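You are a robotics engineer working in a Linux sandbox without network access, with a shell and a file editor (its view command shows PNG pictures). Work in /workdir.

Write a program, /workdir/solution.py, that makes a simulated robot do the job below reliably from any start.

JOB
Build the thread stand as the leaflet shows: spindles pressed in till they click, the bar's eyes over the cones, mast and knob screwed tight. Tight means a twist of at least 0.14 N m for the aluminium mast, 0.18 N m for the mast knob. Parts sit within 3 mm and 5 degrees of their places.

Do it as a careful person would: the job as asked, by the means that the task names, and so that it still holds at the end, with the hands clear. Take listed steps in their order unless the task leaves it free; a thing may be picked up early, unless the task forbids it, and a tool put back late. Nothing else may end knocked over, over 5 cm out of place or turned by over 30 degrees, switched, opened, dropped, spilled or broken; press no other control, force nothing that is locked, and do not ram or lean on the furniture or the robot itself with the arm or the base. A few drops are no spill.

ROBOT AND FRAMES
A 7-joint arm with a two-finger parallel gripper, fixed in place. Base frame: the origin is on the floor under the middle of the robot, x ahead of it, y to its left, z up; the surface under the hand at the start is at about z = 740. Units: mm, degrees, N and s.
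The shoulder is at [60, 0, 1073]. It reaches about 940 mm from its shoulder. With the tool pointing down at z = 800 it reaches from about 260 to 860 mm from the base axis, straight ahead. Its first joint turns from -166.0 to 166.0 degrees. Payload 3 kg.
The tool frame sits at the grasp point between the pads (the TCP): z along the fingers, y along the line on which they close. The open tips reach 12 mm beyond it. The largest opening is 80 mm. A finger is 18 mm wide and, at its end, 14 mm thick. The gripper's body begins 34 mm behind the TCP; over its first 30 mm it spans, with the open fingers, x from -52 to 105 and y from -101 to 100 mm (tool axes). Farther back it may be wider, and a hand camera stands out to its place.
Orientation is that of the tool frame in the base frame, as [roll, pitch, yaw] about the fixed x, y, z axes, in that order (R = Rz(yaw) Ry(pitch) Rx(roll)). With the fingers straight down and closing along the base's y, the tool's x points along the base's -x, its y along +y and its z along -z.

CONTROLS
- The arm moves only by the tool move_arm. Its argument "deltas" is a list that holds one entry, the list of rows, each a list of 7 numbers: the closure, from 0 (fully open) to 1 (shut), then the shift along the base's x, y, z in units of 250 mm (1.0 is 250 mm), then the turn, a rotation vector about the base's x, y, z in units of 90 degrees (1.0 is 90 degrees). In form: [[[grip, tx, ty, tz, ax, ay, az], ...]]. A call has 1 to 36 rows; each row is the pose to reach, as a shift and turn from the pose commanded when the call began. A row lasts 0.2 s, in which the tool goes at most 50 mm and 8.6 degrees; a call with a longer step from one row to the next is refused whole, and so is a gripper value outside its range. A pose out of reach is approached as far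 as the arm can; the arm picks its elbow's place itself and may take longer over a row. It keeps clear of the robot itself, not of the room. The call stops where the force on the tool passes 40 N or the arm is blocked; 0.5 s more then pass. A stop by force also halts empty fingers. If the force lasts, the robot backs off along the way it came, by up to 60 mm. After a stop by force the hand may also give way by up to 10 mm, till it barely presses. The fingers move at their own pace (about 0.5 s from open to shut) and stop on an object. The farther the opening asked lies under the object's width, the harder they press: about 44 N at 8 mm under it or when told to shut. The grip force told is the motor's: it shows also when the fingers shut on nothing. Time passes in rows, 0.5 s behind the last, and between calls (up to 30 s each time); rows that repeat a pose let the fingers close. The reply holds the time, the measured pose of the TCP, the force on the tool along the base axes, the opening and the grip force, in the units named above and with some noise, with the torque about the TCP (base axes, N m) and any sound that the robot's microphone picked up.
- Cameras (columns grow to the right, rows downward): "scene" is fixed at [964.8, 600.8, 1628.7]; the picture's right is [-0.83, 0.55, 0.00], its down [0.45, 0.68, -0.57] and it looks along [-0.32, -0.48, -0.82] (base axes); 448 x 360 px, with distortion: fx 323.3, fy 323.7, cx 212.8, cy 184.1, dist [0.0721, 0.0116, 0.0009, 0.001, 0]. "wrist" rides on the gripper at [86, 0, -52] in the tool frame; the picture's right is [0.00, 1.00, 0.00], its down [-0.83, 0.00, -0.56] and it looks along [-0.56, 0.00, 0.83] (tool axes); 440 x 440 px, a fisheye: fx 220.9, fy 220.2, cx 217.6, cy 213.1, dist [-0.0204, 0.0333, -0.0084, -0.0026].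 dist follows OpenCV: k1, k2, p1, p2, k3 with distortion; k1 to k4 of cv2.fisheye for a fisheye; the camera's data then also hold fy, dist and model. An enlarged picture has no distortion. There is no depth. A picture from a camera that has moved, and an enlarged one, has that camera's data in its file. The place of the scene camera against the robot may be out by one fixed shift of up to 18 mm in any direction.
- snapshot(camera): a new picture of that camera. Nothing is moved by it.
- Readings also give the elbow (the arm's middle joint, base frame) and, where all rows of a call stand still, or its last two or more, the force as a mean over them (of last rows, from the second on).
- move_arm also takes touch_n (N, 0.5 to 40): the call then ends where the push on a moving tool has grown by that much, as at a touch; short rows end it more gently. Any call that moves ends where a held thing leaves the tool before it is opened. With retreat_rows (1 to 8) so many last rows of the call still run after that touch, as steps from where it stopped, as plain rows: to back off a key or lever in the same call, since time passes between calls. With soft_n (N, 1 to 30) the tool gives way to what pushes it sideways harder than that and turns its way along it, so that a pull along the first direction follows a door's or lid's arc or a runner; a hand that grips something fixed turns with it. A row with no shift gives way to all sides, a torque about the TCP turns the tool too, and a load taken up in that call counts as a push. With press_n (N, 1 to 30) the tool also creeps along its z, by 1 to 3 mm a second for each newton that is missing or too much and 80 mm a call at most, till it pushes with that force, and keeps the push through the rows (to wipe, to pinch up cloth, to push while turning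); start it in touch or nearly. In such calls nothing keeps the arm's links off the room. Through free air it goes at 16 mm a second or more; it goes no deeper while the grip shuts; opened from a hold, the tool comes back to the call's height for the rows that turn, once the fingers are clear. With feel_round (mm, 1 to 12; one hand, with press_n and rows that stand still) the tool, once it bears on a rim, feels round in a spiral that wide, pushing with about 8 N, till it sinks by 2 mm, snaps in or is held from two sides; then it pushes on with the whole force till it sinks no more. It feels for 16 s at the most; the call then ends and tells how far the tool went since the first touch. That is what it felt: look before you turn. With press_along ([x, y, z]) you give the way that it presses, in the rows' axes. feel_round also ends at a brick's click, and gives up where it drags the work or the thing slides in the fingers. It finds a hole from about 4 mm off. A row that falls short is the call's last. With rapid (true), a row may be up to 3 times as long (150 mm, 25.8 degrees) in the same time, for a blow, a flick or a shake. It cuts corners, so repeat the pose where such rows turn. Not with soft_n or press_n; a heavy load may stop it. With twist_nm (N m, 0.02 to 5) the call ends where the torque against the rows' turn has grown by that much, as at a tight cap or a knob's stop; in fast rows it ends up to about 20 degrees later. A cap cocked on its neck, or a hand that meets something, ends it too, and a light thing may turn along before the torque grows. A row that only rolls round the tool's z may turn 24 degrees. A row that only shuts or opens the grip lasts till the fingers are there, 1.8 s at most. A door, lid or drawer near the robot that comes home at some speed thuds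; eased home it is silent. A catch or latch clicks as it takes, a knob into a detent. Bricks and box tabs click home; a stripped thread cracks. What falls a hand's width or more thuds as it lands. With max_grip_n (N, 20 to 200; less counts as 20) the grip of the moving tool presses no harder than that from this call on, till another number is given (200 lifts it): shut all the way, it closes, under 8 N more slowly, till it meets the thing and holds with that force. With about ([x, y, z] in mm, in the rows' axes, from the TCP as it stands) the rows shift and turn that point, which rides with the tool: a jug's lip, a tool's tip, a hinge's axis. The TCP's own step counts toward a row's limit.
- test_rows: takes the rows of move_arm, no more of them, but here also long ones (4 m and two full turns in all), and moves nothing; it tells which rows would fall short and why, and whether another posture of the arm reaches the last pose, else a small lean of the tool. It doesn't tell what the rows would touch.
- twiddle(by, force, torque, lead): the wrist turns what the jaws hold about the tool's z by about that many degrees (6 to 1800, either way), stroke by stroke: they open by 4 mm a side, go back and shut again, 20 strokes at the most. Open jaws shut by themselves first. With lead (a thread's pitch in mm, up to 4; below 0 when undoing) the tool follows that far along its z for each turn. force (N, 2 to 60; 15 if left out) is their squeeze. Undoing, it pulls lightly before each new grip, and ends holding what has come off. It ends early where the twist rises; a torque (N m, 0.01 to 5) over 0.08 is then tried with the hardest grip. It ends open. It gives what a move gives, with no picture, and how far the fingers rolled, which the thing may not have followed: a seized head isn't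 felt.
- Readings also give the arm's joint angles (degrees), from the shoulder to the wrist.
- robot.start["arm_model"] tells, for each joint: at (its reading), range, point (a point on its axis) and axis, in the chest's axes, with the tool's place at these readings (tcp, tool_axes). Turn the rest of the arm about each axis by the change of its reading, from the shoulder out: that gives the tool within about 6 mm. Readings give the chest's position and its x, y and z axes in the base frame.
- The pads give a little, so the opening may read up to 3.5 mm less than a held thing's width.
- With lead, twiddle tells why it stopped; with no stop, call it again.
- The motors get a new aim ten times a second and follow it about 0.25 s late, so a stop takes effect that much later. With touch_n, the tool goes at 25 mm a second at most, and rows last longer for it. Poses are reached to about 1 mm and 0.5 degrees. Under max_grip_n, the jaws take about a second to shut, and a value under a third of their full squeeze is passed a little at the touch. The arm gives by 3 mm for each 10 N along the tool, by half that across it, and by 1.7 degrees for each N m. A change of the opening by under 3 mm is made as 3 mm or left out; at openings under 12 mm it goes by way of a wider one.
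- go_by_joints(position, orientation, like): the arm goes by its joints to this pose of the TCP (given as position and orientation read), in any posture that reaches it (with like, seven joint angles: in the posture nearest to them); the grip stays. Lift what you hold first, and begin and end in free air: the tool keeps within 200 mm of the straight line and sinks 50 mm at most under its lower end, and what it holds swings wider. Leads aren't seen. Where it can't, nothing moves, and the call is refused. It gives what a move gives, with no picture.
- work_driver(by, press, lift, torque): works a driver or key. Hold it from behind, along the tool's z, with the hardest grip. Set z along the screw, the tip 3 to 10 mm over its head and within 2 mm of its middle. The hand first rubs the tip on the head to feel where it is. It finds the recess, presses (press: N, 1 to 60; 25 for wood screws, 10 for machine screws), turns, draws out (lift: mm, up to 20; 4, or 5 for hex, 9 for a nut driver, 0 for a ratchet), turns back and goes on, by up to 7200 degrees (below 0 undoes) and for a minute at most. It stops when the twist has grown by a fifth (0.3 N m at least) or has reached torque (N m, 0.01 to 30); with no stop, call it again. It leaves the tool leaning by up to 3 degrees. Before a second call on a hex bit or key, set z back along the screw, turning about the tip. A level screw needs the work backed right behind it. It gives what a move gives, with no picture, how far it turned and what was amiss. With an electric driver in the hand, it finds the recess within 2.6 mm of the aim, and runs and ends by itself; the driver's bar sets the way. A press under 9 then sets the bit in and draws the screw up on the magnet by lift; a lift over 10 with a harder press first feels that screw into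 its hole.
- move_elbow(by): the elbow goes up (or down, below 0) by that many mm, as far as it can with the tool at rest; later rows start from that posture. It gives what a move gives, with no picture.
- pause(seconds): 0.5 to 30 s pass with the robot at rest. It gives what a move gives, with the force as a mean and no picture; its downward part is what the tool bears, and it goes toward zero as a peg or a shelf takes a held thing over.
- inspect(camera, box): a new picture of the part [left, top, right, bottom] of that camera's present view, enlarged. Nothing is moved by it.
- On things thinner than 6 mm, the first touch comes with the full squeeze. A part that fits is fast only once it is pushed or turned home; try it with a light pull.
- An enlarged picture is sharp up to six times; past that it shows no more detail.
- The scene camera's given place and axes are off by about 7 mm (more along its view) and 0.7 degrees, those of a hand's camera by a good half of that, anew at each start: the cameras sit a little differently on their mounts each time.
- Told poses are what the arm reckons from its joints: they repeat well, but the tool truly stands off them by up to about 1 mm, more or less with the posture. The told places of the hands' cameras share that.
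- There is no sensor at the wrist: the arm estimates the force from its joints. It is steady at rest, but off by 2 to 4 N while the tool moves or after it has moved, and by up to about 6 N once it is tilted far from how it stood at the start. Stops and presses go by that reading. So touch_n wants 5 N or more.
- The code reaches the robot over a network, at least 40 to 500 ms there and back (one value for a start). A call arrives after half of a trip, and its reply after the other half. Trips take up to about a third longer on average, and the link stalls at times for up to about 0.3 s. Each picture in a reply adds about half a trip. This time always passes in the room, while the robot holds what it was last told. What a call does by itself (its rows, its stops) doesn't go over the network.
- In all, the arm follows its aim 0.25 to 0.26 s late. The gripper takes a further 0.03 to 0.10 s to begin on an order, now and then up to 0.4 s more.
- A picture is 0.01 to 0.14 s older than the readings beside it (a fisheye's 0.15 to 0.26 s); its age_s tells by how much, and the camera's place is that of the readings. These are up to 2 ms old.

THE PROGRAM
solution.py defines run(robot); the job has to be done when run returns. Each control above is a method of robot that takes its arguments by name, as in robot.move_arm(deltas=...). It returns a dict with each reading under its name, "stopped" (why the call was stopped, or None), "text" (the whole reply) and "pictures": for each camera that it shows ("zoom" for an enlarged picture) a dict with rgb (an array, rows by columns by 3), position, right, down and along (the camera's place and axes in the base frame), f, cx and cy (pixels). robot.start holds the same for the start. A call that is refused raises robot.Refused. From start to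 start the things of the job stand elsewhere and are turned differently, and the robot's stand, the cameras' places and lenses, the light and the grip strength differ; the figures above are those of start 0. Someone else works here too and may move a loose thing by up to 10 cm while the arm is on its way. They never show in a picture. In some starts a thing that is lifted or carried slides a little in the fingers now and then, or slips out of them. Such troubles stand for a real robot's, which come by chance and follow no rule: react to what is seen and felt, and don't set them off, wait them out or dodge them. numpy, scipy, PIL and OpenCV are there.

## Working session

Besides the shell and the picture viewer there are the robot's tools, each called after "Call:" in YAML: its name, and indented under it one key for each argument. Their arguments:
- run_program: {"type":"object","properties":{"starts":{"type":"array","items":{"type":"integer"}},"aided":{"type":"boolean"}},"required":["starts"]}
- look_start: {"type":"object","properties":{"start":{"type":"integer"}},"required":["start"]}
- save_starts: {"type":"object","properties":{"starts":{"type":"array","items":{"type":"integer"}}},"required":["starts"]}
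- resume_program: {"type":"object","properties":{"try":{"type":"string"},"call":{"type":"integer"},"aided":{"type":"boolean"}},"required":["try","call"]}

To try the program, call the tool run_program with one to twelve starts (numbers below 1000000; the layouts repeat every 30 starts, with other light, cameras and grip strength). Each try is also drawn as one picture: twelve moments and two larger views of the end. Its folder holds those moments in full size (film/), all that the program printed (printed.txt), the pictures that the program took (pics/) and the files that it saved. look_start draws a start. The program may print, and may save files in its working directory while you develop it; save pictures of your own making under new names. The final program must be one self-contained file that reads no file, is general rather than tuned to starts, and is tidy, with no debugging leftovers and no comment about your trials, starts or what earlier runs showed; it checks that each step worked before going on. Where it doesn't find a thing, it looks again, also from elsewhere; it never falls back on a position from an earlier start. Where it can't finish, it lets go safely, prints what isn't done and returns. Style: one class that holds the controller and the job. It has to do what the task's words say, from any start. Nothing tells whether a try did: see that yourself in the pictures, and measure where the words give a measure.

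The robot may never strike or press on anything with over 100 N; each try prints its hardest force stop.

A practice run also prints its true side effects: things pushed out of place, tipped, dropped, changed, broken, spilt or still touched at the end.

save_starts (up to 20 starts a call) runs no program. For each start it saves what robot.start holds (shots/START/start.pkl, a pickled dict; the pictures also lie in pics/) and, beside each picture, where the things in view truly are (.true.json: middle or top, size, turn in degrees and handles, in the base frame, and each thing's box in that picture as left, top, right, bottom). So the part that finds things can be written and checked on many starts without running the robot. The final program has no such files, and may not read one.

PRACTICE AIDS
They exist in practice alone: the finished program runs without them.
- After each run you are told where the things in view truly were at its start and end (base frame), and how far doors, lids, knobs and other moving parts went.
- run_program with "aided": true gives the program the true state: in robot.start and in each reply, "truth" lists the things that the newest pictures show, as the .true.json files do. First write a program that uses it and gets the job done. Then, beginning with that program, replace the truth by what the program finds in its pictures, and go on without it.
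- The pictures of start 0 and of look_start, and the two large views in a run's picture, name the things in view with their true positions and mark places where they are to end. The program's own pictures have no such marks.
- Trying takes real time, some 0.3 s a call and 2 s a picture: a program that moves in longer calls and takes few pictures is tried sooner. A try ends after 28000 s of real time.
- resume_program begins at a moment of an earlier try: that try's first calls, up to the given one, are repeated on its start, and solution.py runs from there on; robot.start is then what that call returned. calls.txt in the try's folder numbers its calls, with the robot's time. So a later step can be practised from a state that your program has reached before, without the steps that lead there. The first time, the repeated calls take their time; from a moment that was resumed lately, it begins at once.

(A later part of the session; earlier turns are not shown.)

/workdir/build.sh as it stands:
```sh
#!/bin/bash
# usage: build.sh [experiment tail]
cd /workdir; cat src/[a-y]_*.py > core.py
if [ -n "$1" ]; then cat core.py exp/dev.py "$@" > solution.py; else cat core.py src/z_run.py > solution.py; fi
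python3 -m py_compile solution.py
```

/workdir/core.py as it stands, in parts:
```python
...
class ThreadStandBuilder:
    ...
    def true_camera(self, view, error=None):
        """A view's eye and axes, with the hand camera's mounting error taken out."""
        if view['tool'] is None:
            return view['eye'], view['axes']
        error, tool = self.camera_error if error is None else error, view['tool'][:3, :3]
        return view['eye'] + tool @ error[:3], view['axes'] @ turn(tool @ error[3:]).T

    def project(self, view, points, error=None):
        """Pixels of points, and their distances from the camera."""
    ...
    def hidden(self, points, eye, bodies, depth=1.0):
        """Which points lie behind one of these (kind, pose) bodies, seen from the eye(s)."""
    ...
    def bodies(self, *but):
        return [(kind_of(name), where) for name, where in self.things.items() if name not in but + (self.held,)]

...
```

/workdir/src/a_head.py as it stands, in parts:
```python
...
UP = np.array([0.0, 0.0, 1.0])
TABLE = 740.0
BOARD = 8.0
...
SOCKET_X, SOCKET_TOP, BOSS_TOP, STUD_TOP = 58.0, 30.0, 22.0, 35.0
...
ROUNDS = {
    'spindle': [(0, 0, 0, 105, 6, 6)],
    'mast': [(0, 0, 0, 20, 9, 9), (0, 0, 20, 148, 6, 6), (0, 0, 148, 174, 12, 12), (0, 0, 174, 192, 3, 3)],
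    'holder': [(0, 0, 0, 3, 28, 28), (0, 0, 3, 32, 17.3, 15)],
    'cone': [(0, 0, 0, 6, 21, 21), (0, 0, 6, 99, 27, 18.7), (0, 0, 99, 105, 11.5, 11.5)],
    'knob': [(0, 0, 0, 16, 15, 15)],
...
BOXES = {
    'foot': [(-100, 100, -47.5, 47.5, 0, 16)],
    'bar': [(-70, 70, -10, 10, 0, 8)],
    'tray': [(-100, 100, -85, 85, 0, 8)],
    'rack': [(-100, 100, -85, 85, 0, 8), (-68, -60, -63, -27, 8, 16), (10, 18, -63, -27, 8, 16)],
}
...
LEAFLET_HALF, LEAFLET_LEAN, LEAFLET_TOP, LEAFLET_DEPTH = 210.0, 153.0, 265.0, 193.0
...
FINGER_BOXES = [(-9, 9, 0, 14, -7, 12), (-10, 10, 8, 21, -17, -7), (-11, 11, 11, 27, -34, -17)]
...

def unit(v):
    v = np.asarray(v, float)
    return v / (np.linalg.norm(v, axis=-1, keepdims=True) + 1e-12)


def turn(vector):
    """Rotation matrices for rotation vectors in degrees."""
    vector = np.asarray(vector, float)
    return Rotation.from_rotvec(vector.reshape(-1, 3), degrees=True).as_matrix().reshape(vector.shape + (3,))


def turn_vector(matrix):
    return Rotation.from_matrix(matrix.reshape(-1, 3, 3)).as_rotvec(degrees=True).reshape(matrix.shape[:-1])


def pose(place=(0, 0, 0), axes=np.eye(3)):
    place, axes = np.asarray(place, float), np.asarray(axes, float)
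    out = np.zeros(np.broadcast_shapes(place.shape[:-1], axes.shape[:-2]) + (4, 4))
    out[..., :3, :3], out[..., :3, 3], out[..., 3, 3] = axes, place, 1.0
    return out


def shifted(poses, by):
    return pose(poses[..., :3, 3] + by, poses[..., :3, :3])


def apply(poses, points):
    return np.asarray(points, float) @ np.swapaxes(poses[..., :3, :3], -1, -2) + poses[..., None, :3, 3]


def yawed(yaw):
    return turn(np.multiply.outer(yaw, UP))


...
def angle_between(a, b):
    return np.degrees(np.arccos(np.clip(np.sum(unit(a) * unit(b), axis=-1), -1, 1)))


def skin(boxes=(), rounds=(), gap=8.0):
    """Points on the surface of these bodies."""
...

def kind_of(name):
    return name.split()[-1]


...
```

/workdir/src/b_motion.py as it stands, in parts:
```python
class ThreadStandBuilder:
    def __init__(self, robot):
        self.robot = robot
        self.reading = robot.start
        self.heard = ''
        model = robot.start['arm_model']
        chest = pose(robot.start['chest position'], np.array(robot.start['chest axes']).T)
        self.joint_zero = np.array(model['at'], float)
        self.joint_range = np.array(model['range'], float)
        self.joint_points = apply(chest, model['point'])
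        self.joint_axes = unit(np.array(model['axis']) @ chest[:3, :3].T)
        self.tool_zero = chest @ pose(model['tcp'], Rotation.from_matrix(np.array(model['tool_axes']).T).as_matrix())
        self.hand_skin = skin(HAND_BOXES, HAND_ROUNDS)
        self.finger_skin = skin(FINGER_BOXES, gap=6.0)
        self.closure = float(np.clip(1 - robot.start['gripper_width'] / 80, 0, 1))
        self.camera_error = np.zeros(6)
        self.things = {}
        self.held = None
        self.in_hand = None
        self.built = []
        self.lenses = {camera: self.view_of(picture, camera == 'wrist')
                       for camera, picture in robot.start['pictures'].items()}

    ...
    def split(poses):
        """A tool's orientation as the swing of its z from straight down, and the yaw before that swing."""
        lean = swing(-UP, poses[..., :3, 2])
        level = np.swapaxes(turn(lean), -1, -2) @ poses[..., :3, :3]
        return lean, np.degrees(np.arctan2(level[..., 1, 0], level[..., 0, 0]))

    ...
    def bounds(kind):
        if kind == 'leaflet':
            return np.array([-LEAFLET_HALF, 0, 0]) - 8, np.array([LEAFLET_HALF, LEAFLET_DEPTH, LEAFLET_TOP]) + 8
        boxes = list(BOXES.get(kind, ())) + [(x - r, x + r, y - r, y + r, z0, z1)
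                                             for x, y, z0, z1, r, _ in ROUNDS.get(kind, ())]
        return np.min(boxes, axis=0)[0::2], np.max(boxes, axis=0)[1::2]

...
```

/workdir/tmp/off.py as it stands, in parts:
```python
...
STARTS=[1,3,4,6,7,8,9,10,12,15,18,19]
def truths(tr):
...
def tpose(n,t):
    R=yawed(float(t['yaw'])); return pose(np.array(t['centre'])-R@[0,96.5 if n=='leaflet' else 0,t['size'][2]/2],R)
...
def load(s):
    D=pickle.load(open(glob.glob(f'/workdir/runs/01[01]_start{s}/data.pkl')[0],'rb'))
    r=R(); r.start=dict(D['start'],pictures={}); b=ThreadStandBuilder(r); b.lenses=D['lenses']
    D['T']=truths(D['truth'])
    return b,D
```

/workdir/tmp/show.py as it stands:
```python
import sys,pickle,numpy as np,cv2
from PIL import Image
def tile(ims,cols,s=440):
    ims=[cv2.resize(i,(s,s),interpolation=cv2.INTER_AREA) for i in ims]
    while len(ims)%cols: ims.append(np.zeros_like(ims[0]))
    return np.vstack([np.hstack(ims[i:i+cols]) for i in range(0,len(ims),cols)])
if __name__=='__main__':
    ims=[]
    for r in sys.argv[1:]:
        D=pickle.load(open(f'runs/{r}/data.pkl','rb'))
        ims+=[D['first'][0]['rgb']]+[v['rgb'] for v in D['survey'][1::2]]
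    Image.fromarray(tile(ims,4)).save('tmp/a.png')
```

View /workdir/tmp/a.png

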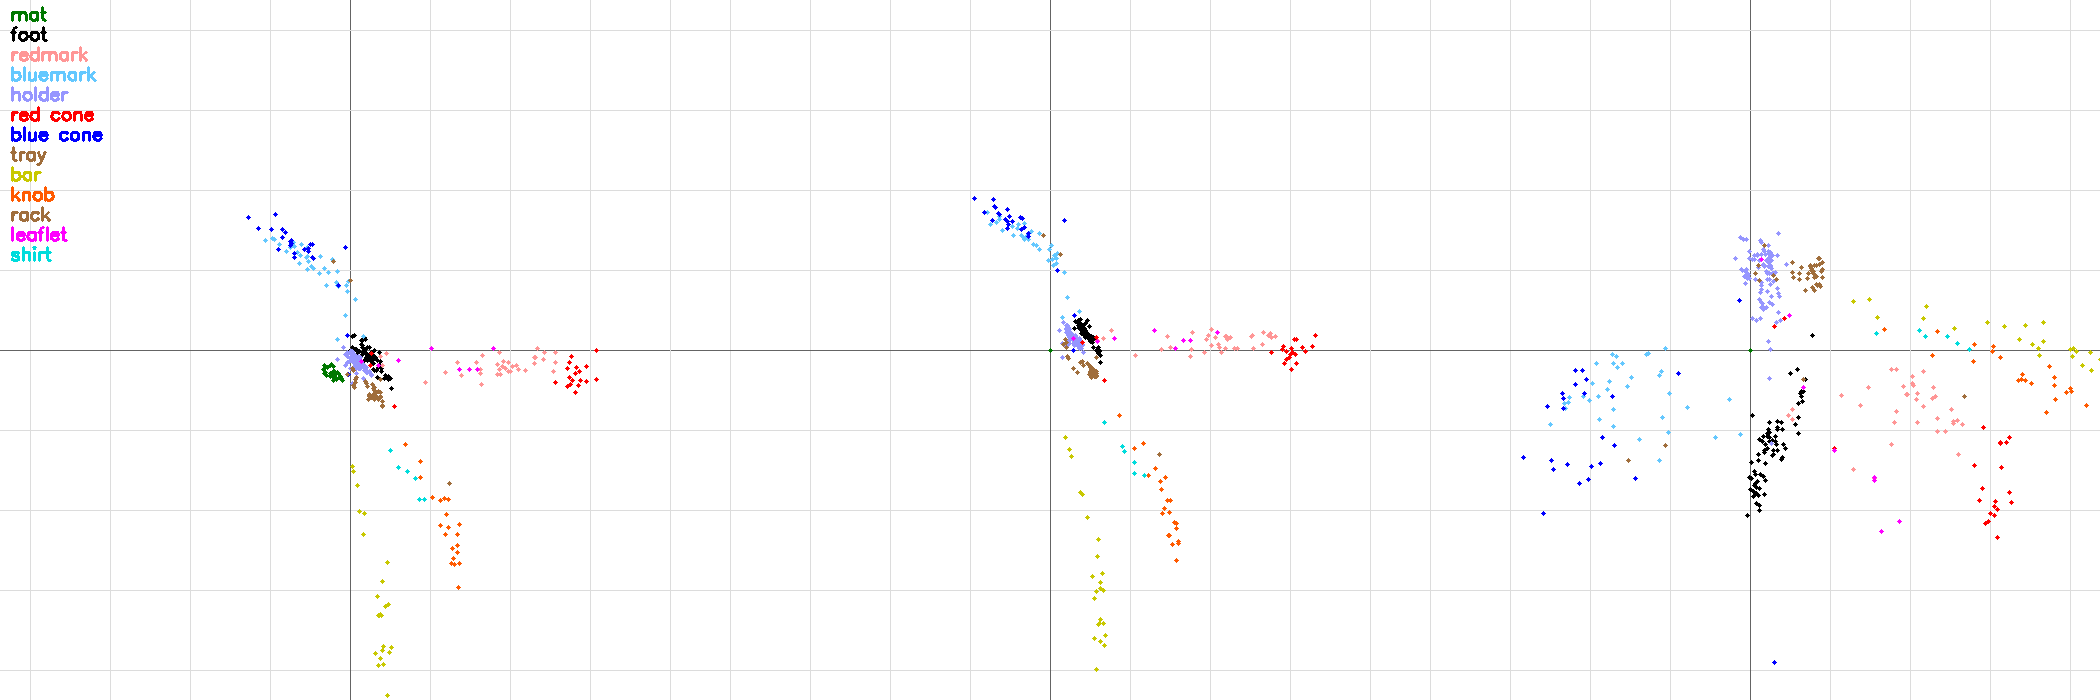

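```bash
cd /workdir; python3 - <<'E'
s=open('src/a_head.py').read()
s=s.replace('''

def unit(v):''','''
# Colours as ranges of log(red / green), log(blue / green) and log(brightness / the picture's median).
COLOURS = {
    'red': (0.45, 9, -0.5, 0.4, -9, 9), 'blue': (-9, 0.1, 0.3, 9, -9, 9), 'yellow': (-0.1, 0.33, -9, -0.55, -9, 9),
    'orange': (0.3, 1.1, -9, -0.4, -9, 9), 'wood': (-0.02, 0.45, -1.0, -0.08, -0.6, 9),
    'white': (-0.06, 0.17, -0.2, 0.12, -0.05, 9), 'iron': (-0.03, 0.4, -0.3, 0.25, -9, 0.1),
    'metal': (-0.2, 0.3, -0.5, 0.2, -9, 9),
}
# What shows of a turned part: rings (z, r), flanks (z0, r0, z1, r1) and belts of colour (z, r, colour).
TURNED = {
    'spindle': ([(105, 5), (104, 6), (1, 6)], [(2, 6, 103, 6)], [(z, 6, 'wood') for z in (25, 50, 75, 100)]),
    'mast': ([(192, 2.5), (174, 12), (148, 12), (0, 9)],
             [(1, 9, 17, 9), (22, 6, 146, 6), (149, 12, 173, 12), (176, 3, 191, 3)],
             [(60, 6, 'metal'), (120, 6, 'metal'), (160, 12, 'metal')]),
    'holder': ([(32, 6.5), (32, 13.5), (3, 28), (0, 28), (0, 6.5)], [(4, 17.3, 30, 15)],
               [(32, 11, 'white'), (3, 23, 'white'), (0, 20, 'white'), (18, 16, 'white')]),
    'cone': ([(105, 11.5), (105, 10.3), (99, 17.5), (96, 19), (8, 27), (0, 21)], [(9, 27, 95, 19)],
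             [(15, 26.4, None), (40, 24, None), (65, 22, None), (90, 19.6, None)]),
    'knob': ([(16, 12.3), (12, 15), (0, 15)], [(1, 15, 11, 15)],
             [(16, 8, 'orange'), (6, 15, 'orange'), (0, 10, 'orange')]),
}


def unit(v):''',1)
s=s.replace('''def kind_of(name):''','''def ring(x, y, z, radius, count=16):
    around = np.linspace(0, 2 * np.pi, count, endpoint=False)
    cos, sin, zero = np.cos(around), np.sin(around), np.zeros(count)
    return np.c_[x + radius * cos, y + radius * sin, z + zero, -sin, cos, zero]


def stroke(start, end, gap=6.0):
    """Points and directions along a straight edge."""
    way = np.subtract(end, start)
    count = max(2, int(np.linalg.norm(way) / gap))
    return np.c_[start + np.outer((np.arange(count) + 0.5) / count, way), np.tile(unit(way), (count, 1))]


def oblong(x, y, z, half_x, half_y, gap=6.0, corner=0.0):
    edges = [stroke((x - half_x + corner, y + s * half_y, z), (x + half_x - corner, y + s * half_y, z), gap) for s in (-1, 1)]
    edges += [stroke((x + s * half_x, y - half_y + corner, z), (x + s * half_x, y + half_y - corner, z), gap) for s in (-1, 1)]
    return np.vstack(edges)


def flat_look(kind):
    """The edges (points and directions) and the colour spots of a thing that is not turned."""
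    def spots(xs, ys, z, colour):
        return [((x, y, z), colour) for x in xs for y in ys]
    if kind == 'foot':
        edges = [oblong(x, y, 16, 14, 4, 3.0) for x in (-SOCKET_X, SOCKET_X) for y in (-36, 36)]
        edges += [oblong(0, 0, 15, 100, 47.5, 9.0, 27)]
        edges += [ring(x, 0, SOCKET_TOP, r, 12) for x in (-SOCKET_X, SOCKET_X) for r in (13, 6.5)]
        colours = spots((-66, -50), (-36, 36), 16, 'red') + spots((50, 66), (-36, 36), 16, 'blue')
        colours += spots((-85, -28, 28, 85), (-18, 18), 16, 'iron')
    elif kind == 'bar':
        edges = [oblong(0, 0, 8, 70, 10, 4.0), ring(0, 0, 8, 3.5)]
        edges += [ring(x, 0, 8, r, 12) for x in (-SOCKET_X, SOCKET_X) for r in (4, 6)]
        colours = spots((-45, -30, -15, 15, 30, 45), (-4, 4), 8, 'yellow')
    elif kind == 'leaflet':
        corners = [[(x, 0, 1), (x, LEAFLET_LEAN, LEAFLET_TOP)] for x in (-LEAFLET_HALF, LEAFLET_HALF)]
        edges = [stroke(*side, 10.0) for side in corners] + [stroke(*side, 10.0) for side in zip(*corners)]
        colours = [spot for part in (0.03, 0.25, 0.5, 0.75, 0.97) for spot in
                   spots((-200, -140, -60, 60, 140, 200), [part * LEAFLET_LEAN], part * LEAFLET_TOP, 'white')]
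    else:
        edges = [oblong(0, 0, BOARD, 100, 85, 9.0)]
        edges += [ring(x, y, top, r) for x, y, _, top, r, _ in ROUNDS.get(kind, ())]
        edges += [oblong((x0 + x1) / 2, (y0 + y1) / 2, top, (x1 - x0) / 2, (y1 - y0) / 2)
                  for x0, x1, y0, y1, _, top in BOXES[kind][1:]]
        colours = spots((-90, -35, 30, 90), (-76, -10, 20, 76), BOARD, 'wood')
    return np.vstack(edges), colours


def turned_look(kind, eye):
    """The same for a turned part, seen from an eye in the plane of its x and z."""
    rings, flanks, belts = TURNED[kind]
    edges = [ring(0, 0, z, r, int(12 + r)) for z, r in rings]
    for z0, r0, z1, r1 in flanks:
        cos = np.clip((r0 + (r1 - r0) / (z1 - z0) * (eye[2] - z0)) / eye[0], -1, 1)
        for sin in np.sqrt(1 - cos ** 2) * np.array([-1, 1]):
            edge = stroke((r0 * cos, r0 * sin, z0), (r1 * cos, r1 * sin, z1), 4.0)
            edges.append(edge * (1, 1, 1, *[sin != 0] * 3))
    return np.vstack(edges), [(point[:3], colour) for z, r, colour in belts for point in ring(0, 0, z, r, 7)]


def kind_of(name):''',1)
open('src/a_head.py','w').write(s)
s=open('src/b_motion.py').read()
s=s.replace("        self.things = {}\n","        self.looks = {}\n        self.things = {}\n")
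open('src/b_motion.py','w').write(s)
E
cat > src/d_match.py <<'E'

    # ------------------------------------------------------------------ matching shapes to pictures

    def middle(self, name):
        return np.mean(self.bounds(kind_of(name)), axis=0)

    def look_of(self, name):
        """A thing's edges and colour spots; for a turned part, as seen from 60 angles off its axis."""
        kind = kind_of(name)
        if name not in self.looks:
            if kind in TURNED:
                angles = np.radians(np.arange(1.5, 180, 3))
                eyes = self.middle(name) + 260 * np.c_[np.sin(angles), 0 * angles, np.cos(angles)]
                looks = [turned_look(kind, eye) for eye in eyes]
            else:
                looks = [flat_look(kind)]
            edges = np.array([edge for edge, _ in looks])
            spots = np.array([[point for point, _ in spot] for _, spot in looks], float)
            points = np.concatenate([edges[..., :3], spots], axis=1)
            shown = np.ones(points.shape[:2], bool)
            if kind in TURNED:
                shown = ~self.hidden(points, eyes[:, None], [(kind, np.eye(4))], depth=0.4)
            colours = [list(COLOURS).index(colour or name.split()[0]) for _, colour in looks[0][1]]
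            self.looks[name] = points, edges[..., 3:], shown, np.array(colours)
        return self.looks[name]

    def outline(self, name, poses, view):
        """For each pose: the edge points and spots in the base frame, the edges' directions, and what shows."""
        points, directions, shown, _ = self.look_of(name)
        side = np.zeros(len(poses), int)
        if kind_of(name) in TURNED:
            eye = apply(np.linalg.inv(poses), [view['eye']])[:, 0] - self.middle(name)
            side = np.minimum(angle_between(eye, UP) // 3, 59).astype(int)
            poses = poses @ pose(axes=yawed(np.degrees(np.arctan2(eye[:, 1], eye[:, 0]))))
        return apply(poses, points[side]), directions[side] @ np.swapaxes(poses[:, :3, :3], 1, 2), shown[side]

    def open_pixels(self, view, name=None):
        """Where the picture shows neither the hand nor, unless that is sought, the leaflet."""
        leaflet = self.things.get('leaflet') if name not in ('leaflet', self.held) else None
        key = 'open', leaflet is None
        if key not in view['maps']:
            mask = np.zeros(view['rgb'].shape[:2], np.uint8)
            mask[3:-3, 3:-3] = 1
            shapes = []
            if view['tool'] is not None:
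                fingers = [skin([box], gap=30.0) + (0, view['opening'] / 2, 0) for box in FINGER_BOXES]
                palm = [skin([(-20, 20, y, y + 20, -55, -34)], gap=30.0) for y in range(-100, 100, 20)]
                shapes = [apply(view['tool'], shape) for shape in fingers + [f * (1, -1, 1) for f in fingers] + palm]
                if view['model']:
                    rows, columns = np.indices(mask.shape)
                    mask[np.hypot(columns - view['cx'], rows - view['cy']) > 1.12 * view['f']] = 0
            if leaflet is not None:
                shapes += [apply(leaflet, [(x + dx, p * LEAFLET_LEAN, p * LEAFLET_TOP) for dx in (0, 60) for p in (q, q + 0.25)])
                           for x in np.arange(-LEAFLET_HALF, LEAFLET_HALF, 60) for q in np.arange(0, 1, 0.25)]
            for shape in shapes:
                hull = cv2.convexHull(np.round(self.project(view, shape)[0]).astype(np.int32))
                cv2.fillConvexPoly(mask, hull, 0)
            view['maps'][key] = cv2.erode(mask, np.ones((5, 5), np.uint8)).astype(bool)
        return view['maps'][key]

    @staticmethod
    def shades(view):
        """The picture at a common brightness."""
        if 'shades' not in view['maps']:
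            image = cv2.GaussianBlur(view['rgb'].astype(np.float32), (0, 0), 0.8)
            view['maps']['shades'] = image / (np.median(image) + 30)
        return view['maps']['shades']

    def colour_map(self, view):
        """How well each pixel agrees with each of the colours, from 0 to 1."""
        if 'colours' not in view['maps']:
            logs = np.log(cv2.GaussianBlur(view['rgb'].astype(np.float32), (0, 0), 0.7) + 8)
            light = logs.mean(axis=2)
            light = light - np.median(light[self.open_pixels(view, 'leaflet')])
            values = np.dstack([logs[..., 0] - logs[..., 1], logs[..., 2] - logs[..., 1], light])
            maps = [np.minimum(values - limits[0::2], limits[1::2] - values) / (0.06, 0.1, 0.3)
                    for limits in np.array(list(COLOURS.values()))]
            view['maps']['colours'] = np.clip(np.min(maps, axis=3) + 0.7, 0, 1).astype(np.float32)
        return view['maps']['colours']

    def edge_map(self, view, blur):
        """Edges as complex numbers that point at twice the angle of their normals, spread by `blur` pixels."""
        blur = 2 ** (np.round(2 * np.log2(max(blur, 1.0))) / 2)
        if blur not in view['maps']:
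            image = self.shades(view)
            across, down = (cv2.Sobel(image, cv2.CV_32F, *order) / 8 for order in ((1, 0), (0, 1)))
            field = np.dstack([(across ** 2 - down ** 2).sum(axis=2), 2 * (across * down).sum(axis=2)])
            field /= cv2.dilate(np.linalg.norm(field, axis=2), np.ones((5, 5), np.uint8))[..., None] + 0.02 ** 2
            field = cv2.GaussianBlur(field, (0, 0), blur) * np.hypot(1, blur / 1.1)
            field = field[..., 0] + 1j * field[..., 1]
            view['maps'][blur] = field / np.maximum(1, np.abs(field))
        return view['maps'][blur]

    @staticmethod
    def pixel_index(view, pixels):
        limits = np.array(view['rgb'].shape[1::-1]) - 1
        columns, rows = np.moveaxis(np.clip(pixels + 0.5, 0, limits).astype(int), -1, 0)
        return rows, columns

    def score(self, name, poses, views, blur=0.6):
        """How well a thing at each of these poses explains the views' edges (within `blur` mm) and colours."""
        colours = self.look_of(name)[3]
        sums = np.zeros((5, len(poses)))
        for view in views:
            points, directions, shown = self.outline(name, poses, view)
            count = directions.shape[1]
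            pixels, distance = self.project(view, points)
            scale = view['f'] / np.median(distance)
            along = (self.project(view, points[:, :count] + directions)[0] - pixels[:, :count]) @ (1, 1j)
            length = np.abs(along) + 1e-9
            rows, columns = self.pixel_index(view, pixels)
            seen = shown & self.open_pixels(view, name)[rows, columns]
            weight = length * distance[:, :count] / view['f']
            edges = -(self.edge_map(view, blur * scale)[rows[:, :count], columns[:, :count]] * np.conj(along / length) ** 2).real
            spots = self.colour_map(view)[colours, rows[:, count:], columns[:, count:]]
            sums += [(edges * weight * seen[:, :count]).sum(axis=1), (weight * seen[:, :count]).sum(axis=1),
                     (spots * seen[:, count:]).sum(axis=1), seen[:, count:].sum(axis=1),
                     (weight * shown[:, :count]).sum(axis=1) / len(views)]
        least = sums[4] * (0.5 if len(views) == 1 else 0.9)
        return np.maximum(sums[0], 0) / np.maximum(sums[1], least) * (0.15 + 0.85 * sums[2] / np.maximum(sums[3], 1))

    def nudged(self, name, poses, by, frame=None):
        """Poses shifted by by[:3] and turned by by[3:], about the thing's middle or in the given frame."""
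        if frame is None:
            frame = pose(apply(poses, [self.middle(name)])[..., 0, :])
        shift, twist = (np.einsum('...ij,...j->...i', frame[..., :3, :3], part) for part in (by[..., :3], by[..., 3:]))
        if kind_of(name) in TURNED:
            twist = twist - poses[..., :3, 2] * np.sum(twist * poses[..., :3, 2], axis=-1, keepdims=True)
        return pose(frame[..., :3, 3] + shift, turn(twist)) @ shifted(poses, -frame[..., :3, 3])

    def climb(self, name, poses, views, slack, frame=None, blur=3.0, tries=50):
        """Improves each pose by random steps that shrink; slack gives their first size."""
        random = np.random.default_rng(0)
        for size in (1, 1, 0.7, 0.7, 0.5, 0.35, 0.25, 0.15):
            steps = random.normal(size=(len(poses), tries, 6)) * slack * size * random.uniform(0.2, 1, (len(poses), tries, 1))
            steps[:, 0] = 0
            trials = self.nudged(name, poses[:, None], steps, frame)
            scores = self.score(name, trials.reshape(-1, 4, 4), views, blur * size).reshape(len(poses), tries)
            poses = trials[np.arange(len(poses)), scores.argmax(axis=1)]
        return poses[np.argsort(-scores.max(axis=1))]

    def edge_matches(self, name, where, view, reach):
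        """Pairs a thing's edge points with the picture's nearest clear edges, up to `reach` mm away."""
        points, directions, shown = (part[0] for part in self.outline(name, where[None], view))
        points, shown = points[:len(directions)], shown[:len(directions)]
        pixels, distance = self.project(view, points)
        along = self.project(view, points + directions)[0] - pixels
        weight = np.linalg.norm(along, axis=1) * distance / view['f']
        keep = shown & (weight > 0.15) & self.open_pixels(view, name)[self.pixel_index(view, pixels)]
        others = self.bodies(name, 'leaflet') + ([] if kind_of(name) in TURNED else [(kind_of(name), where)])
        keep[keep] = ~self.hidden(points[keep], self.true_camera(view)[0], others)
        if not keep.any():
            return None
        pixels, normals, scale = pixels[keep], unit(along[keep, ::-1] * (1, -1)), view['f'] / np.median(distance)
        span = max(1.5, reach * scale)
        offsets = np.arange(-np.ceil(span) - 2, np.ceil(span) + 2.1, 0.5)
        profile = 0
        for aside in (-1.2, 0, 1.2):
            at = (pixels + aside * unit(along[keep]))[:, None] + offsets[:, None] * normals[:, None]
            profile = profile + cv2.remap(self.shades(view), at.astype(np.float32), None, cv2.INTER_LINEAR,
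                                          borderMode=cv2.BORDER_REPLICATE) / 3
        slope, offsets = np.linalg.norm(profile[:, 2:] - profile[:, :-2], axis=2), offsets[2:-2]
        before, slope, after = slope[:, :-2], slope[:, 1:-1], slope[:, 2:]
        clear = slope / (slope + 0.04) * (slope >= before) * (slope > after) * (slope > 0.008)
        best = np.arange(len(pixels)), (clear * np.exp(-(offsets / span) ** 2)).argmax(axis=1)
        offset = offsets[best[1]] + 0.25 * (after - before)[best] / np.maximum((2 * slope - before - after)[best], 1e-6)
        return (apply(np.linalg.inv(where), points[keep]), pixels + np.clip(offset, -span - 2, span + 2)[:, None] * normals,
                normals / (0.5 + 0.1 * scale), clear[best] * weight[keep])

    def fit(self, name, where, views, slack, frame=None, reach=2.0, calibrate=False):
        """Least-squares fit of a pose to the views' edges; with calibrate, of the camera's mounting too."""
        spread = np.r_[slack, [5.0] * 3 + [0.6] * 3 if calibrate else [0.0] * 6]
        free = np.flatnonzero(spread)
        known, x = np.r_[np.zeros(6), self.camera_error * (not calibrate)], np.zeros(len(free))
        if calibrate:
            x[-6:] = self.camera_error / spread[6:]

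        def unpack(x):
            values = known.copy()
            values[free] += x * spread[free]
            return self.nudged(name, where, values[:6], frame), values[6:]

        def misses(x, matches):
            moved, error = unpack(x)
            return np.concatenate([np.sum((self.project(view, apply(moved, points), error)[0] - pixels) * normals, axis=1)
                                   for view, (points, pixels, normals, _) in matches])
        for part in (1, 1, 0.6, 0.4, 0.3):
            moved, self.camera_error = unpack(x)
            matches = [(view, self.edge_matches(name, moved, view, reach * part)) for view in views]
            matches = [match for match in matches if match[1] is not None]
            if not matches:
                break
            trust = np.concatenate([match[3] for _, match in matches])
            for _ in range(3):
                miss = misses(x, matches)
                slopes = np.array([misses(x + step, matches) - miss for step in 0.001 * np.eye(len(x))]) / 0.001
                weighted = slopes * trust / (1 + (miss / (1.5 * reach * part)) ** 2)
                x = x - np.linalg.solve(weighted @ slopes.T + np.eye(len(x)), weighted @ miss + x)
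        moved, self.camera_error = unpack(x)
        return moved
E
sed -i 's/^from scipy.optimize import least_squares\n//' src/a_head.py; sed -i '/^from scipy.optimize import least_squares/d' src/a_head.py
./build.sh exp/e4.py
cat >> tmp/off.py <<'E'
def draw(b,view,items,scale=2):
    im=cv2.resize(view['rgb'],None,fx=scale,fy=scale,interpolation=cv2.INTER_CUBIC); im=np.clip(im*(110/np.median(im)),0,255).astype(np.uint8)
    for n,P in items:
        pts,d,shown=(p[0] for p in b.outline(n,P[None],view)); px,_=b.project(view,pts); ok=b.open_pixels(view,n)[b.pixel_index(view,px)]&shown
        for i in np.flatnonzero(ok):
            c=tuple(int(round(v*16)) for v in (px[i]+.5)*scale-.5); cv2.circle(im,c,20 if i<len(d) else 28,(255,0,255) if i<len(d) else (0,255,255),-1,cv2.LINE_AA,4)
    return im
E
cat > tmp/t1.py <<'E'
from off import *
out={}
for s in STARTS:
    b,D=load(s); T=truths(D['truth']+D['t']['foot']); V=D['close']['foot']
    F=tpose('foot',T['foot']); t0=time.time()
    for n,t in T.items():
        if 'cone' in n and t['tilt']<45: b.things[n]=tpose(n,t)
    F1=b.fit('foot',F,V,(5,5,2,0,0,3),reach=8,calibrate=True); e1=b.camera_error
    F2=b.fit('foot',F1,V,(5,5,2,0,0,3),reach=2,calibrate=True)
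    print(s,len(V),'d',F2[:3,3]-F[:3,3],turn_vector(F2[:3,:3]@F[:3,:3].T)[2].round(2),'err',b.camera_error,e1-b.camera_error,'score',b.score('foot',F2[None],V),round(time.time()-t0,1))
    out[s]=b.camera_error,F2
    if s==int(sys.argv[1]): Image.fromarray(tile([draw(b,v,[('foot',F2)]) for v in V[:4]],2,880)).save('a.png')
pickle.dump(out,open('cal.pkl','wb'))
E
cd tmp; python3 t1.py 6
```

```text
1 5 d [ 0.4  -0.4  -0.47] -0.49 err [ 4.93 -0.71 -0.68  0.04  0.1  -0.22] [ 0.09 -0.79 -0.67 -0.02  0.06 -0.32] score [0.62] 0.8
3 5 d [ 0.57 -1.    0.06] -0.4 err [ 1.17 -2.57 -1.01 -0.01 -0.26 -0.45] [ 0.16 -0.3  -0.52 -0.03  0.04 -0.09] score [0.71] 0.7
4 5 d [-0.41  0.82 -1.61] -0.04 err [-3.2  -0.31 -3.56  0.21  0.28 -0.09] [ 0.15  0.53 -0.43  0.02  0.03  0.24] score [0.63] 0.7
6 5 d [ 1.08 -0.28  0.67] -0.58 err [ 3.23  4.53 -7.37  0.05  0.04  0.12] [ 0.75 -0.35 -0.33  0.09 -0.19 -0.23] score [0.6] 0.7
7 5 d [ 0.21 -0.03  0.29] -0.16 err [-5.58  1.2   2.05 -0.13  0.01  0.01] [ 0.45 -0.5  -0.98 -0.07 -0.09 -0.11] score [0.61] 0.7
8 5 d [-0.23  0.12 -1.17] -0.33 err [ 0.07  5.51  1.91  0.02  0.26 -0.05] [ 0.02 -9.12 -1.   -1.62 -0.46 -0.97] score [0.6] 0.7
9 5 d [-0.5  -0.17 -0.39] -0.57 err [ 0.13  0.74 -4.07  0.17  0.27  0.25] [ 0.   -0.24 -0.96  0.04  0.09 -0.17] score [0.65] 0.6
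10 5 d [-0.36  0.42 -1.  ] 0.09 err [ 2.42  4.25 -2.42 -0.09 -0.11 -0.24] [ 0.26 -0.15 -0.4   0.02  0.01 -0.09] score [0.68] 0.7
12 5 d [-0.16 -0.48  0.22] -0.33 err [ 3.79 -0.49 -0.77  0.01 -0.14 -0.25] [ 0.3   0.08 -0.3   0.1   0.01 -0.1 ] score [0.69] 0.7
15 5 d [-0.72 -0.81 -0.28] 0.21 err [ 0.95 -1.18 -0.96 -0.32 -0.27 -0.68] [ 0.16  0.5  -0.49  0.01  0.07  0.23] score [0.66] 0.7
18 5 d [-0.5  -0.02  0.03] 0.03 err [-0.37 -0.69  5.05 -0.38  0.2  -0.26] [ 0.05  0.75 -0.82  0.05  0.05  0.26] score [0.61] 0.7
19 5 d [ 0.04 -1.01 -0.18] -0.4 err [ 2.42  0.45 -1.4  -0.56 -0.23  0.22] [-0.14  0.82 -0.78  0.05  0.1   0.28] score [0.63] 0.7
```

View /workdir/tmp/a.png

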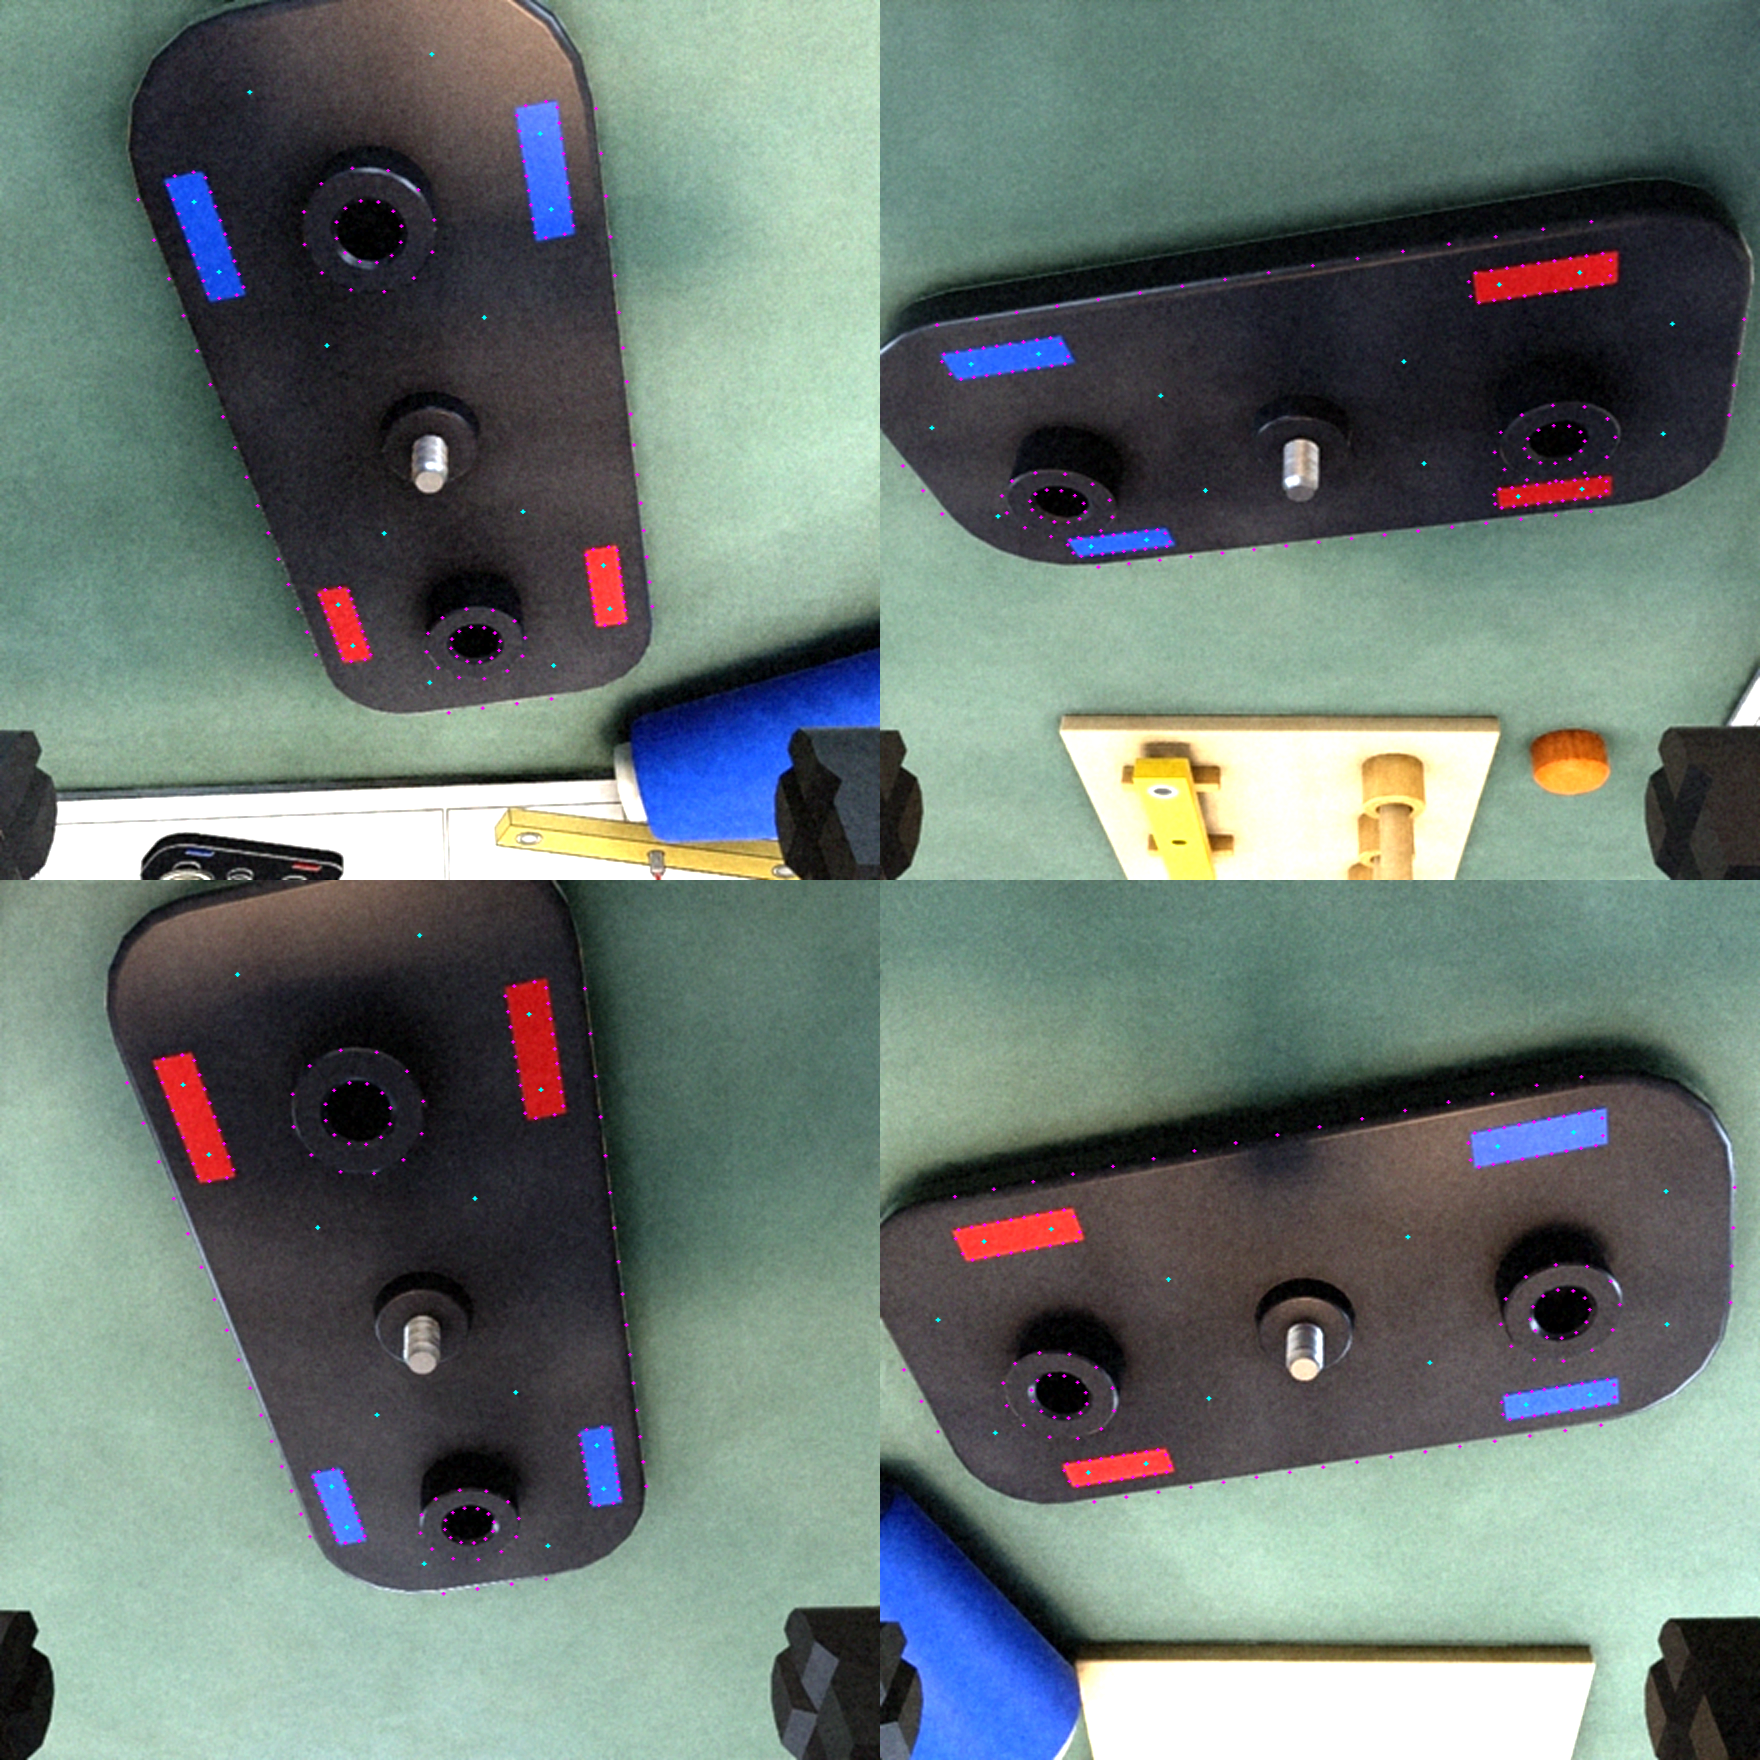

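```bash
cd /workdir; python3 - <<'E'
s=open('src/a_head.py').read()
s=s.replace('''

def unit(v):''','''# How a thing may rest, as (tilt of its z, height of its middle), and the slack of its pose about that.
RESTS = {
    'spindle': [(0, 52.5), (90, 6)], 'mast': [(0, 96), (89, 11)], 'holder': [(0, 16), (180, 16), (115, 19)],
    'cone': [(0, 52.5), (95, 22.5), (180, 52.5)], 'knob': [(0, 8), (90, 15), (180, 8)], 'bar': [(0, 4)],
    'foot': [(0, 17.5)], 'tray': [(0, 4)], 'rack': [(0, 14)], 'leaflet': [(0, LEAFLET_TOP / 2)],
}
FLAT_SLACK = np.array([5.0, 5, 0, 0, 0, 3])
FREE_SLACK = np.array([4.0, 4, 4, 8, 8, 8])


def unit(v):''',1)
s=s.replace("oblong(0, 0, 15, 100, 47.5, 9.0, 27)","oblong(0, 0, 13, 100, 47.5, 9.0, 27)")
open('src/a_head.py','w').write(s)
s=open('src/d_match.py').read()
s=s.replace('''    def score(self, name, poses, views, blur=0.6):''','''    def score(self, name, poses, views, blur=0.6, thin=1):''')
s=s.replace('''        colours = self.look_of(name)[3]
        sums''','''        colours = self.look_of(name, thin)[3]
        sums''')
s=s.replace("self.outline(name, poses, view)\n            count","self.outline(name, poses, view, thin)\n            count")
s=s.replace('''    def outline(self, name, poses, view):''','''    def outline(self, name, poses, view, thin=1):''').replace("points, directions, shown, _ = self.look_of(name)","points, directions, shown, _ = self.look_of(name, thin)")
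s=s.replace("def look_of(self, name):","def look_of(self, name, thin=1):").replace("if name not in self.looks:","if (name, thin) not in self.looks:").replace("self.looks[name]","self.looks[name, thin]").replace("np.array([edge for edge, _ in looks])","np.array([edge[::thin] for edge, _ in looks])")
s=s.replace('''    def fit(self, name, where, views, slack, frame=None, reach=2.0, calibrate=False):
        """Least-squares fit of a pose to the views' edges; with calibrate, of the camera's mounting too."""
''','''    def fit(self, name, where, views, slack, frame=None, reach=2.0, seen_at=None):
        """Least-squares fit of a pose to the views' edges.

        Given the pose at which each view alone shows the thing, the camera's mounting is fitted too.
        """
        calibrate = seen_at is not None
''')
s=s.replace('''            matches = [(view, self.edge_matches(name, moved, view, reach * part)) for view in views]
''','''            matches = [(view, self.edge_matches(name, seen, view, reach * part))
                       for view, seen in zip(views, seen_at or [moved] * len(views))]
''').replace('''            for _ in range(3):
                miss = misses(x, matches)''','''            for tolerance in (30, 10, 3) if seen_at else (1.5 * reach * part,) * 3:
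                miss = misses(x, matches)''').replace("(miss / (1.5 * reach * part)) ** 2)\n                x = x - np.linalg.solve(weighted @ slopes.T + np.eye(len(x)), weighted @ miss + x)\n","(miss / tolerance) ** 2)\n                x = x - np.linalg.solve(weighted @ slopes.T + np.eye(len(x)), weighted @ miss + x)\n            seen_at = None\n")
s+='''
    def search(self, name, views, around=None, radius=0.0):
        """The pose that best explains the views, and its score: anywhere in reach or near a place."""
        kind, middle = kind_of(name), self.middle(name)
        loose = kind in TURNED or kind == 'bar'
        step = {'leaflet': 16.0, 'tray': 12.0, 'rack': 12.0, 'foot': 8.0, 'cone': 8.0}.get(kind, 5.0)
        places = np.array(list(itertools.product(np.arange(-1000, 1000, step), repeat=2)))
        places = places[(np.hypot(*places.T) < 1000) & (np.hypot(*places.T) > 250)]
        if around is not None:
            places = places[np.linalg.norm(places - around[:2], axis=1) < radius]
        for other, where in self.things.items():
            if other not in (name, self.held) and kind_of(other) == kind:
                places = places[np.linalg.norm(places - apply(where, [middle])[0, :2], axis=1) > 15]
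        colour = np.bincount(self.look_of(name)[3]).argmax()
        found = []
        for (tilt, height), support in itertools.product(RESTS[kind], (0, BOARD, 2 * BOARD) if loose else (0,)):
            round_ = kind in TURNED and tilt % 180 == 0
            yaws = np.arange(0, 180 if kind in ('bar', 'tray') else 360, 360 if round_ else 15 if kind in TURNED else 6.0)
            axes = yawed(yaws) @ turn([0.0, tilt, 0])
            centres = np.c_[places, np.full(len(places), TABLE + support + height)]
            share = self.colour_share(views, centres, colour, np.ptp(self.bounds(kind), axis=0)[:2].min() / 4)
            likely = np.argsort(-share)[:min(np.sum(share > 0.4), 12000 // len(axes))]
            poses = pose(centres[likely, None] - axes @ middle, axes).reshape(-1, 4, 4)
            scores = np.concatenate([self.score(name, poses[i:i + 2000], views, 0.7 * step, thin=3)
                                     for i in range(0, len(poses), 2000)] + [[]])
            found += [(scores[i], poses[i]) for i in np.argsort(-scores)[:200]]
        starts = []
        for _, where in sorted(found, key=lambda item: -item[0]):
            marks = np.vstack([middle, np.diag([0, 0, 30] if kind in TURNED else [60, 0, 0])])
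            if len(starts) < 10 and all(np.abs(apply(where, marks) - apply(other, marks)).max() > 2 * step for other in starts):
                starts.append(where)
        if not starts:
            return None, 0.0
        slack = FREE_SLACK if loose else FLAT_SLACK * (step / 8)
        best = self.climb(name, np.array(starts), views, slack, blur=0.6 * step)[0]
        return best, self.score(name, best[None], views, 2.0)[0]

    def colour_share(self, views, places, colour, size):
        """The mean share of a colour within `size` mm of places, over the views that show them."""
        total, count = np.zeros((2, len(places)))
        for view in views:
            pixels, distance = self.project(view, places)
            at = self.pixel_index(view, pixels)
            seen = self.open_pixels(view)[at]
            if seen.any():
                blur = size * view['f'] / np.median(distance[seen])
                total += seen * cv2.GaussianBlur(self.colour_map(view)[colour], (0, 0), blur)[at]
                count += seen
        return total / np.maximum(count, 1) - 0.2 / (count + 1)
'''
open('src/d_match.py','w').write(s)
E
./build.sh exp/e4.py
cat > tmp/t2.py <<'E'
from off import *
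names=sys.argv[1].split(','); starts=[int(a) for a in sys.argv[2:]] or STARTS
cal=pickle.load(open('cal.pkl','rb')); ims=[]
for s in starts:
    b,D=load(s); T=D['T']; V=D['survey'][1::2]; items=[]; line=f'{s:2d}'
    for n in names:
        if n!='leaflet' and 'leaflet' not in b.things: b.things['leaflet']=tpose('leaflet',T['leaflet'])
        if n not in('leaflet','foot'): b.camera_error=cal[s][0]
        t0=time.time(); W=D['first'] if n=='foot' else V+[D['first'][0],D['lenses']['scene']] if n=='leaflet' else V
        P,sc=b.search(n,W)
        if P is None: line+=f' | {n} none'; continue
        b.things[n]=P; items.append((n,P)); c=apply(P,[b.middle(n)])[0]
        t=min((t for k,t in T.items() if k==n or kind_of(k)==kind_of(n)!='cone'),key=lambda t:np.linalg.norm(c-t['centre']))
        yaw=(np.degrees(np.arctan2(P[1,0],P[0,0]))-t['yaw']+180)%360-180
        line+=f" | {n[:8]} {sc:.2f} {np.round(c-t['centre']).astype(int)} {'' if kind_of(n) in TURNED else round(yaw,1)} t{angle_between(P[:3,2],UP):.0f}/{t['tilt']} {time.time()-t0:.1f}s"
    print(line,flush=True); ims.append(draw(b,V[1],items))
Image.fromarray(tile(ims[:6],3,640)).save('a.png')
E
cd tmp; python3 t2.py leaflet,foot,rack,tray
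```

```text
 1 | leaflet 0.40 [-22   1   0] 0.2 t0/0 1.8s | foot 0.52 [-3 -4  0] -0.8 t0/0 0.6s | rack 0.29 [ 353 -362    0] 170.4 t0/0 0.5s | tray 0.68 [-353  363    0] 8.5 t0/0 0.3sTraceback (most recent call last):
  File "/workdir/tmp/t2.py", line 13, in <module>
    t=min((t for k,t in T.items() if k==n or kind_of(k)==kind_of(n)!='cone'),key=lambda t:np.linalg.norm(c-t['centre']))
ValueError: min() iterable argument is empty
```

```bash
cd /workdir/tmp; cat > t3.py <<'E'
from off import *
cal=pickle.load(open('cal.pkl','rb')); ims=[]
for s in (1,18):
    b,D=load(s); T=D['T']; V=D['survey'][1::2]; b.camera_error=cal[s][0]
    items=[(n,tpose(n,T[n])) for n in ('leaflet','rack','tray') if n in T]
    print([(n,b.score(n,P[None],V,2.)) for n,P in items])
    ims+=[draw(b,V[2],items),draw(b,cv and D['lenses']['scene'] if (cv:=1) else 0,items)]
Image.fromarray(tile(ims,2,880)).save('a.png')
E
python3 t3.py
```

```text
[('leaflet', array([0.37])), ('rack', array([0.35])), ('tray', array([0.53]))]
[('leaflet', array([0.54])), ('rack', array([0.36])), ('tray', array([0.58]))]
```

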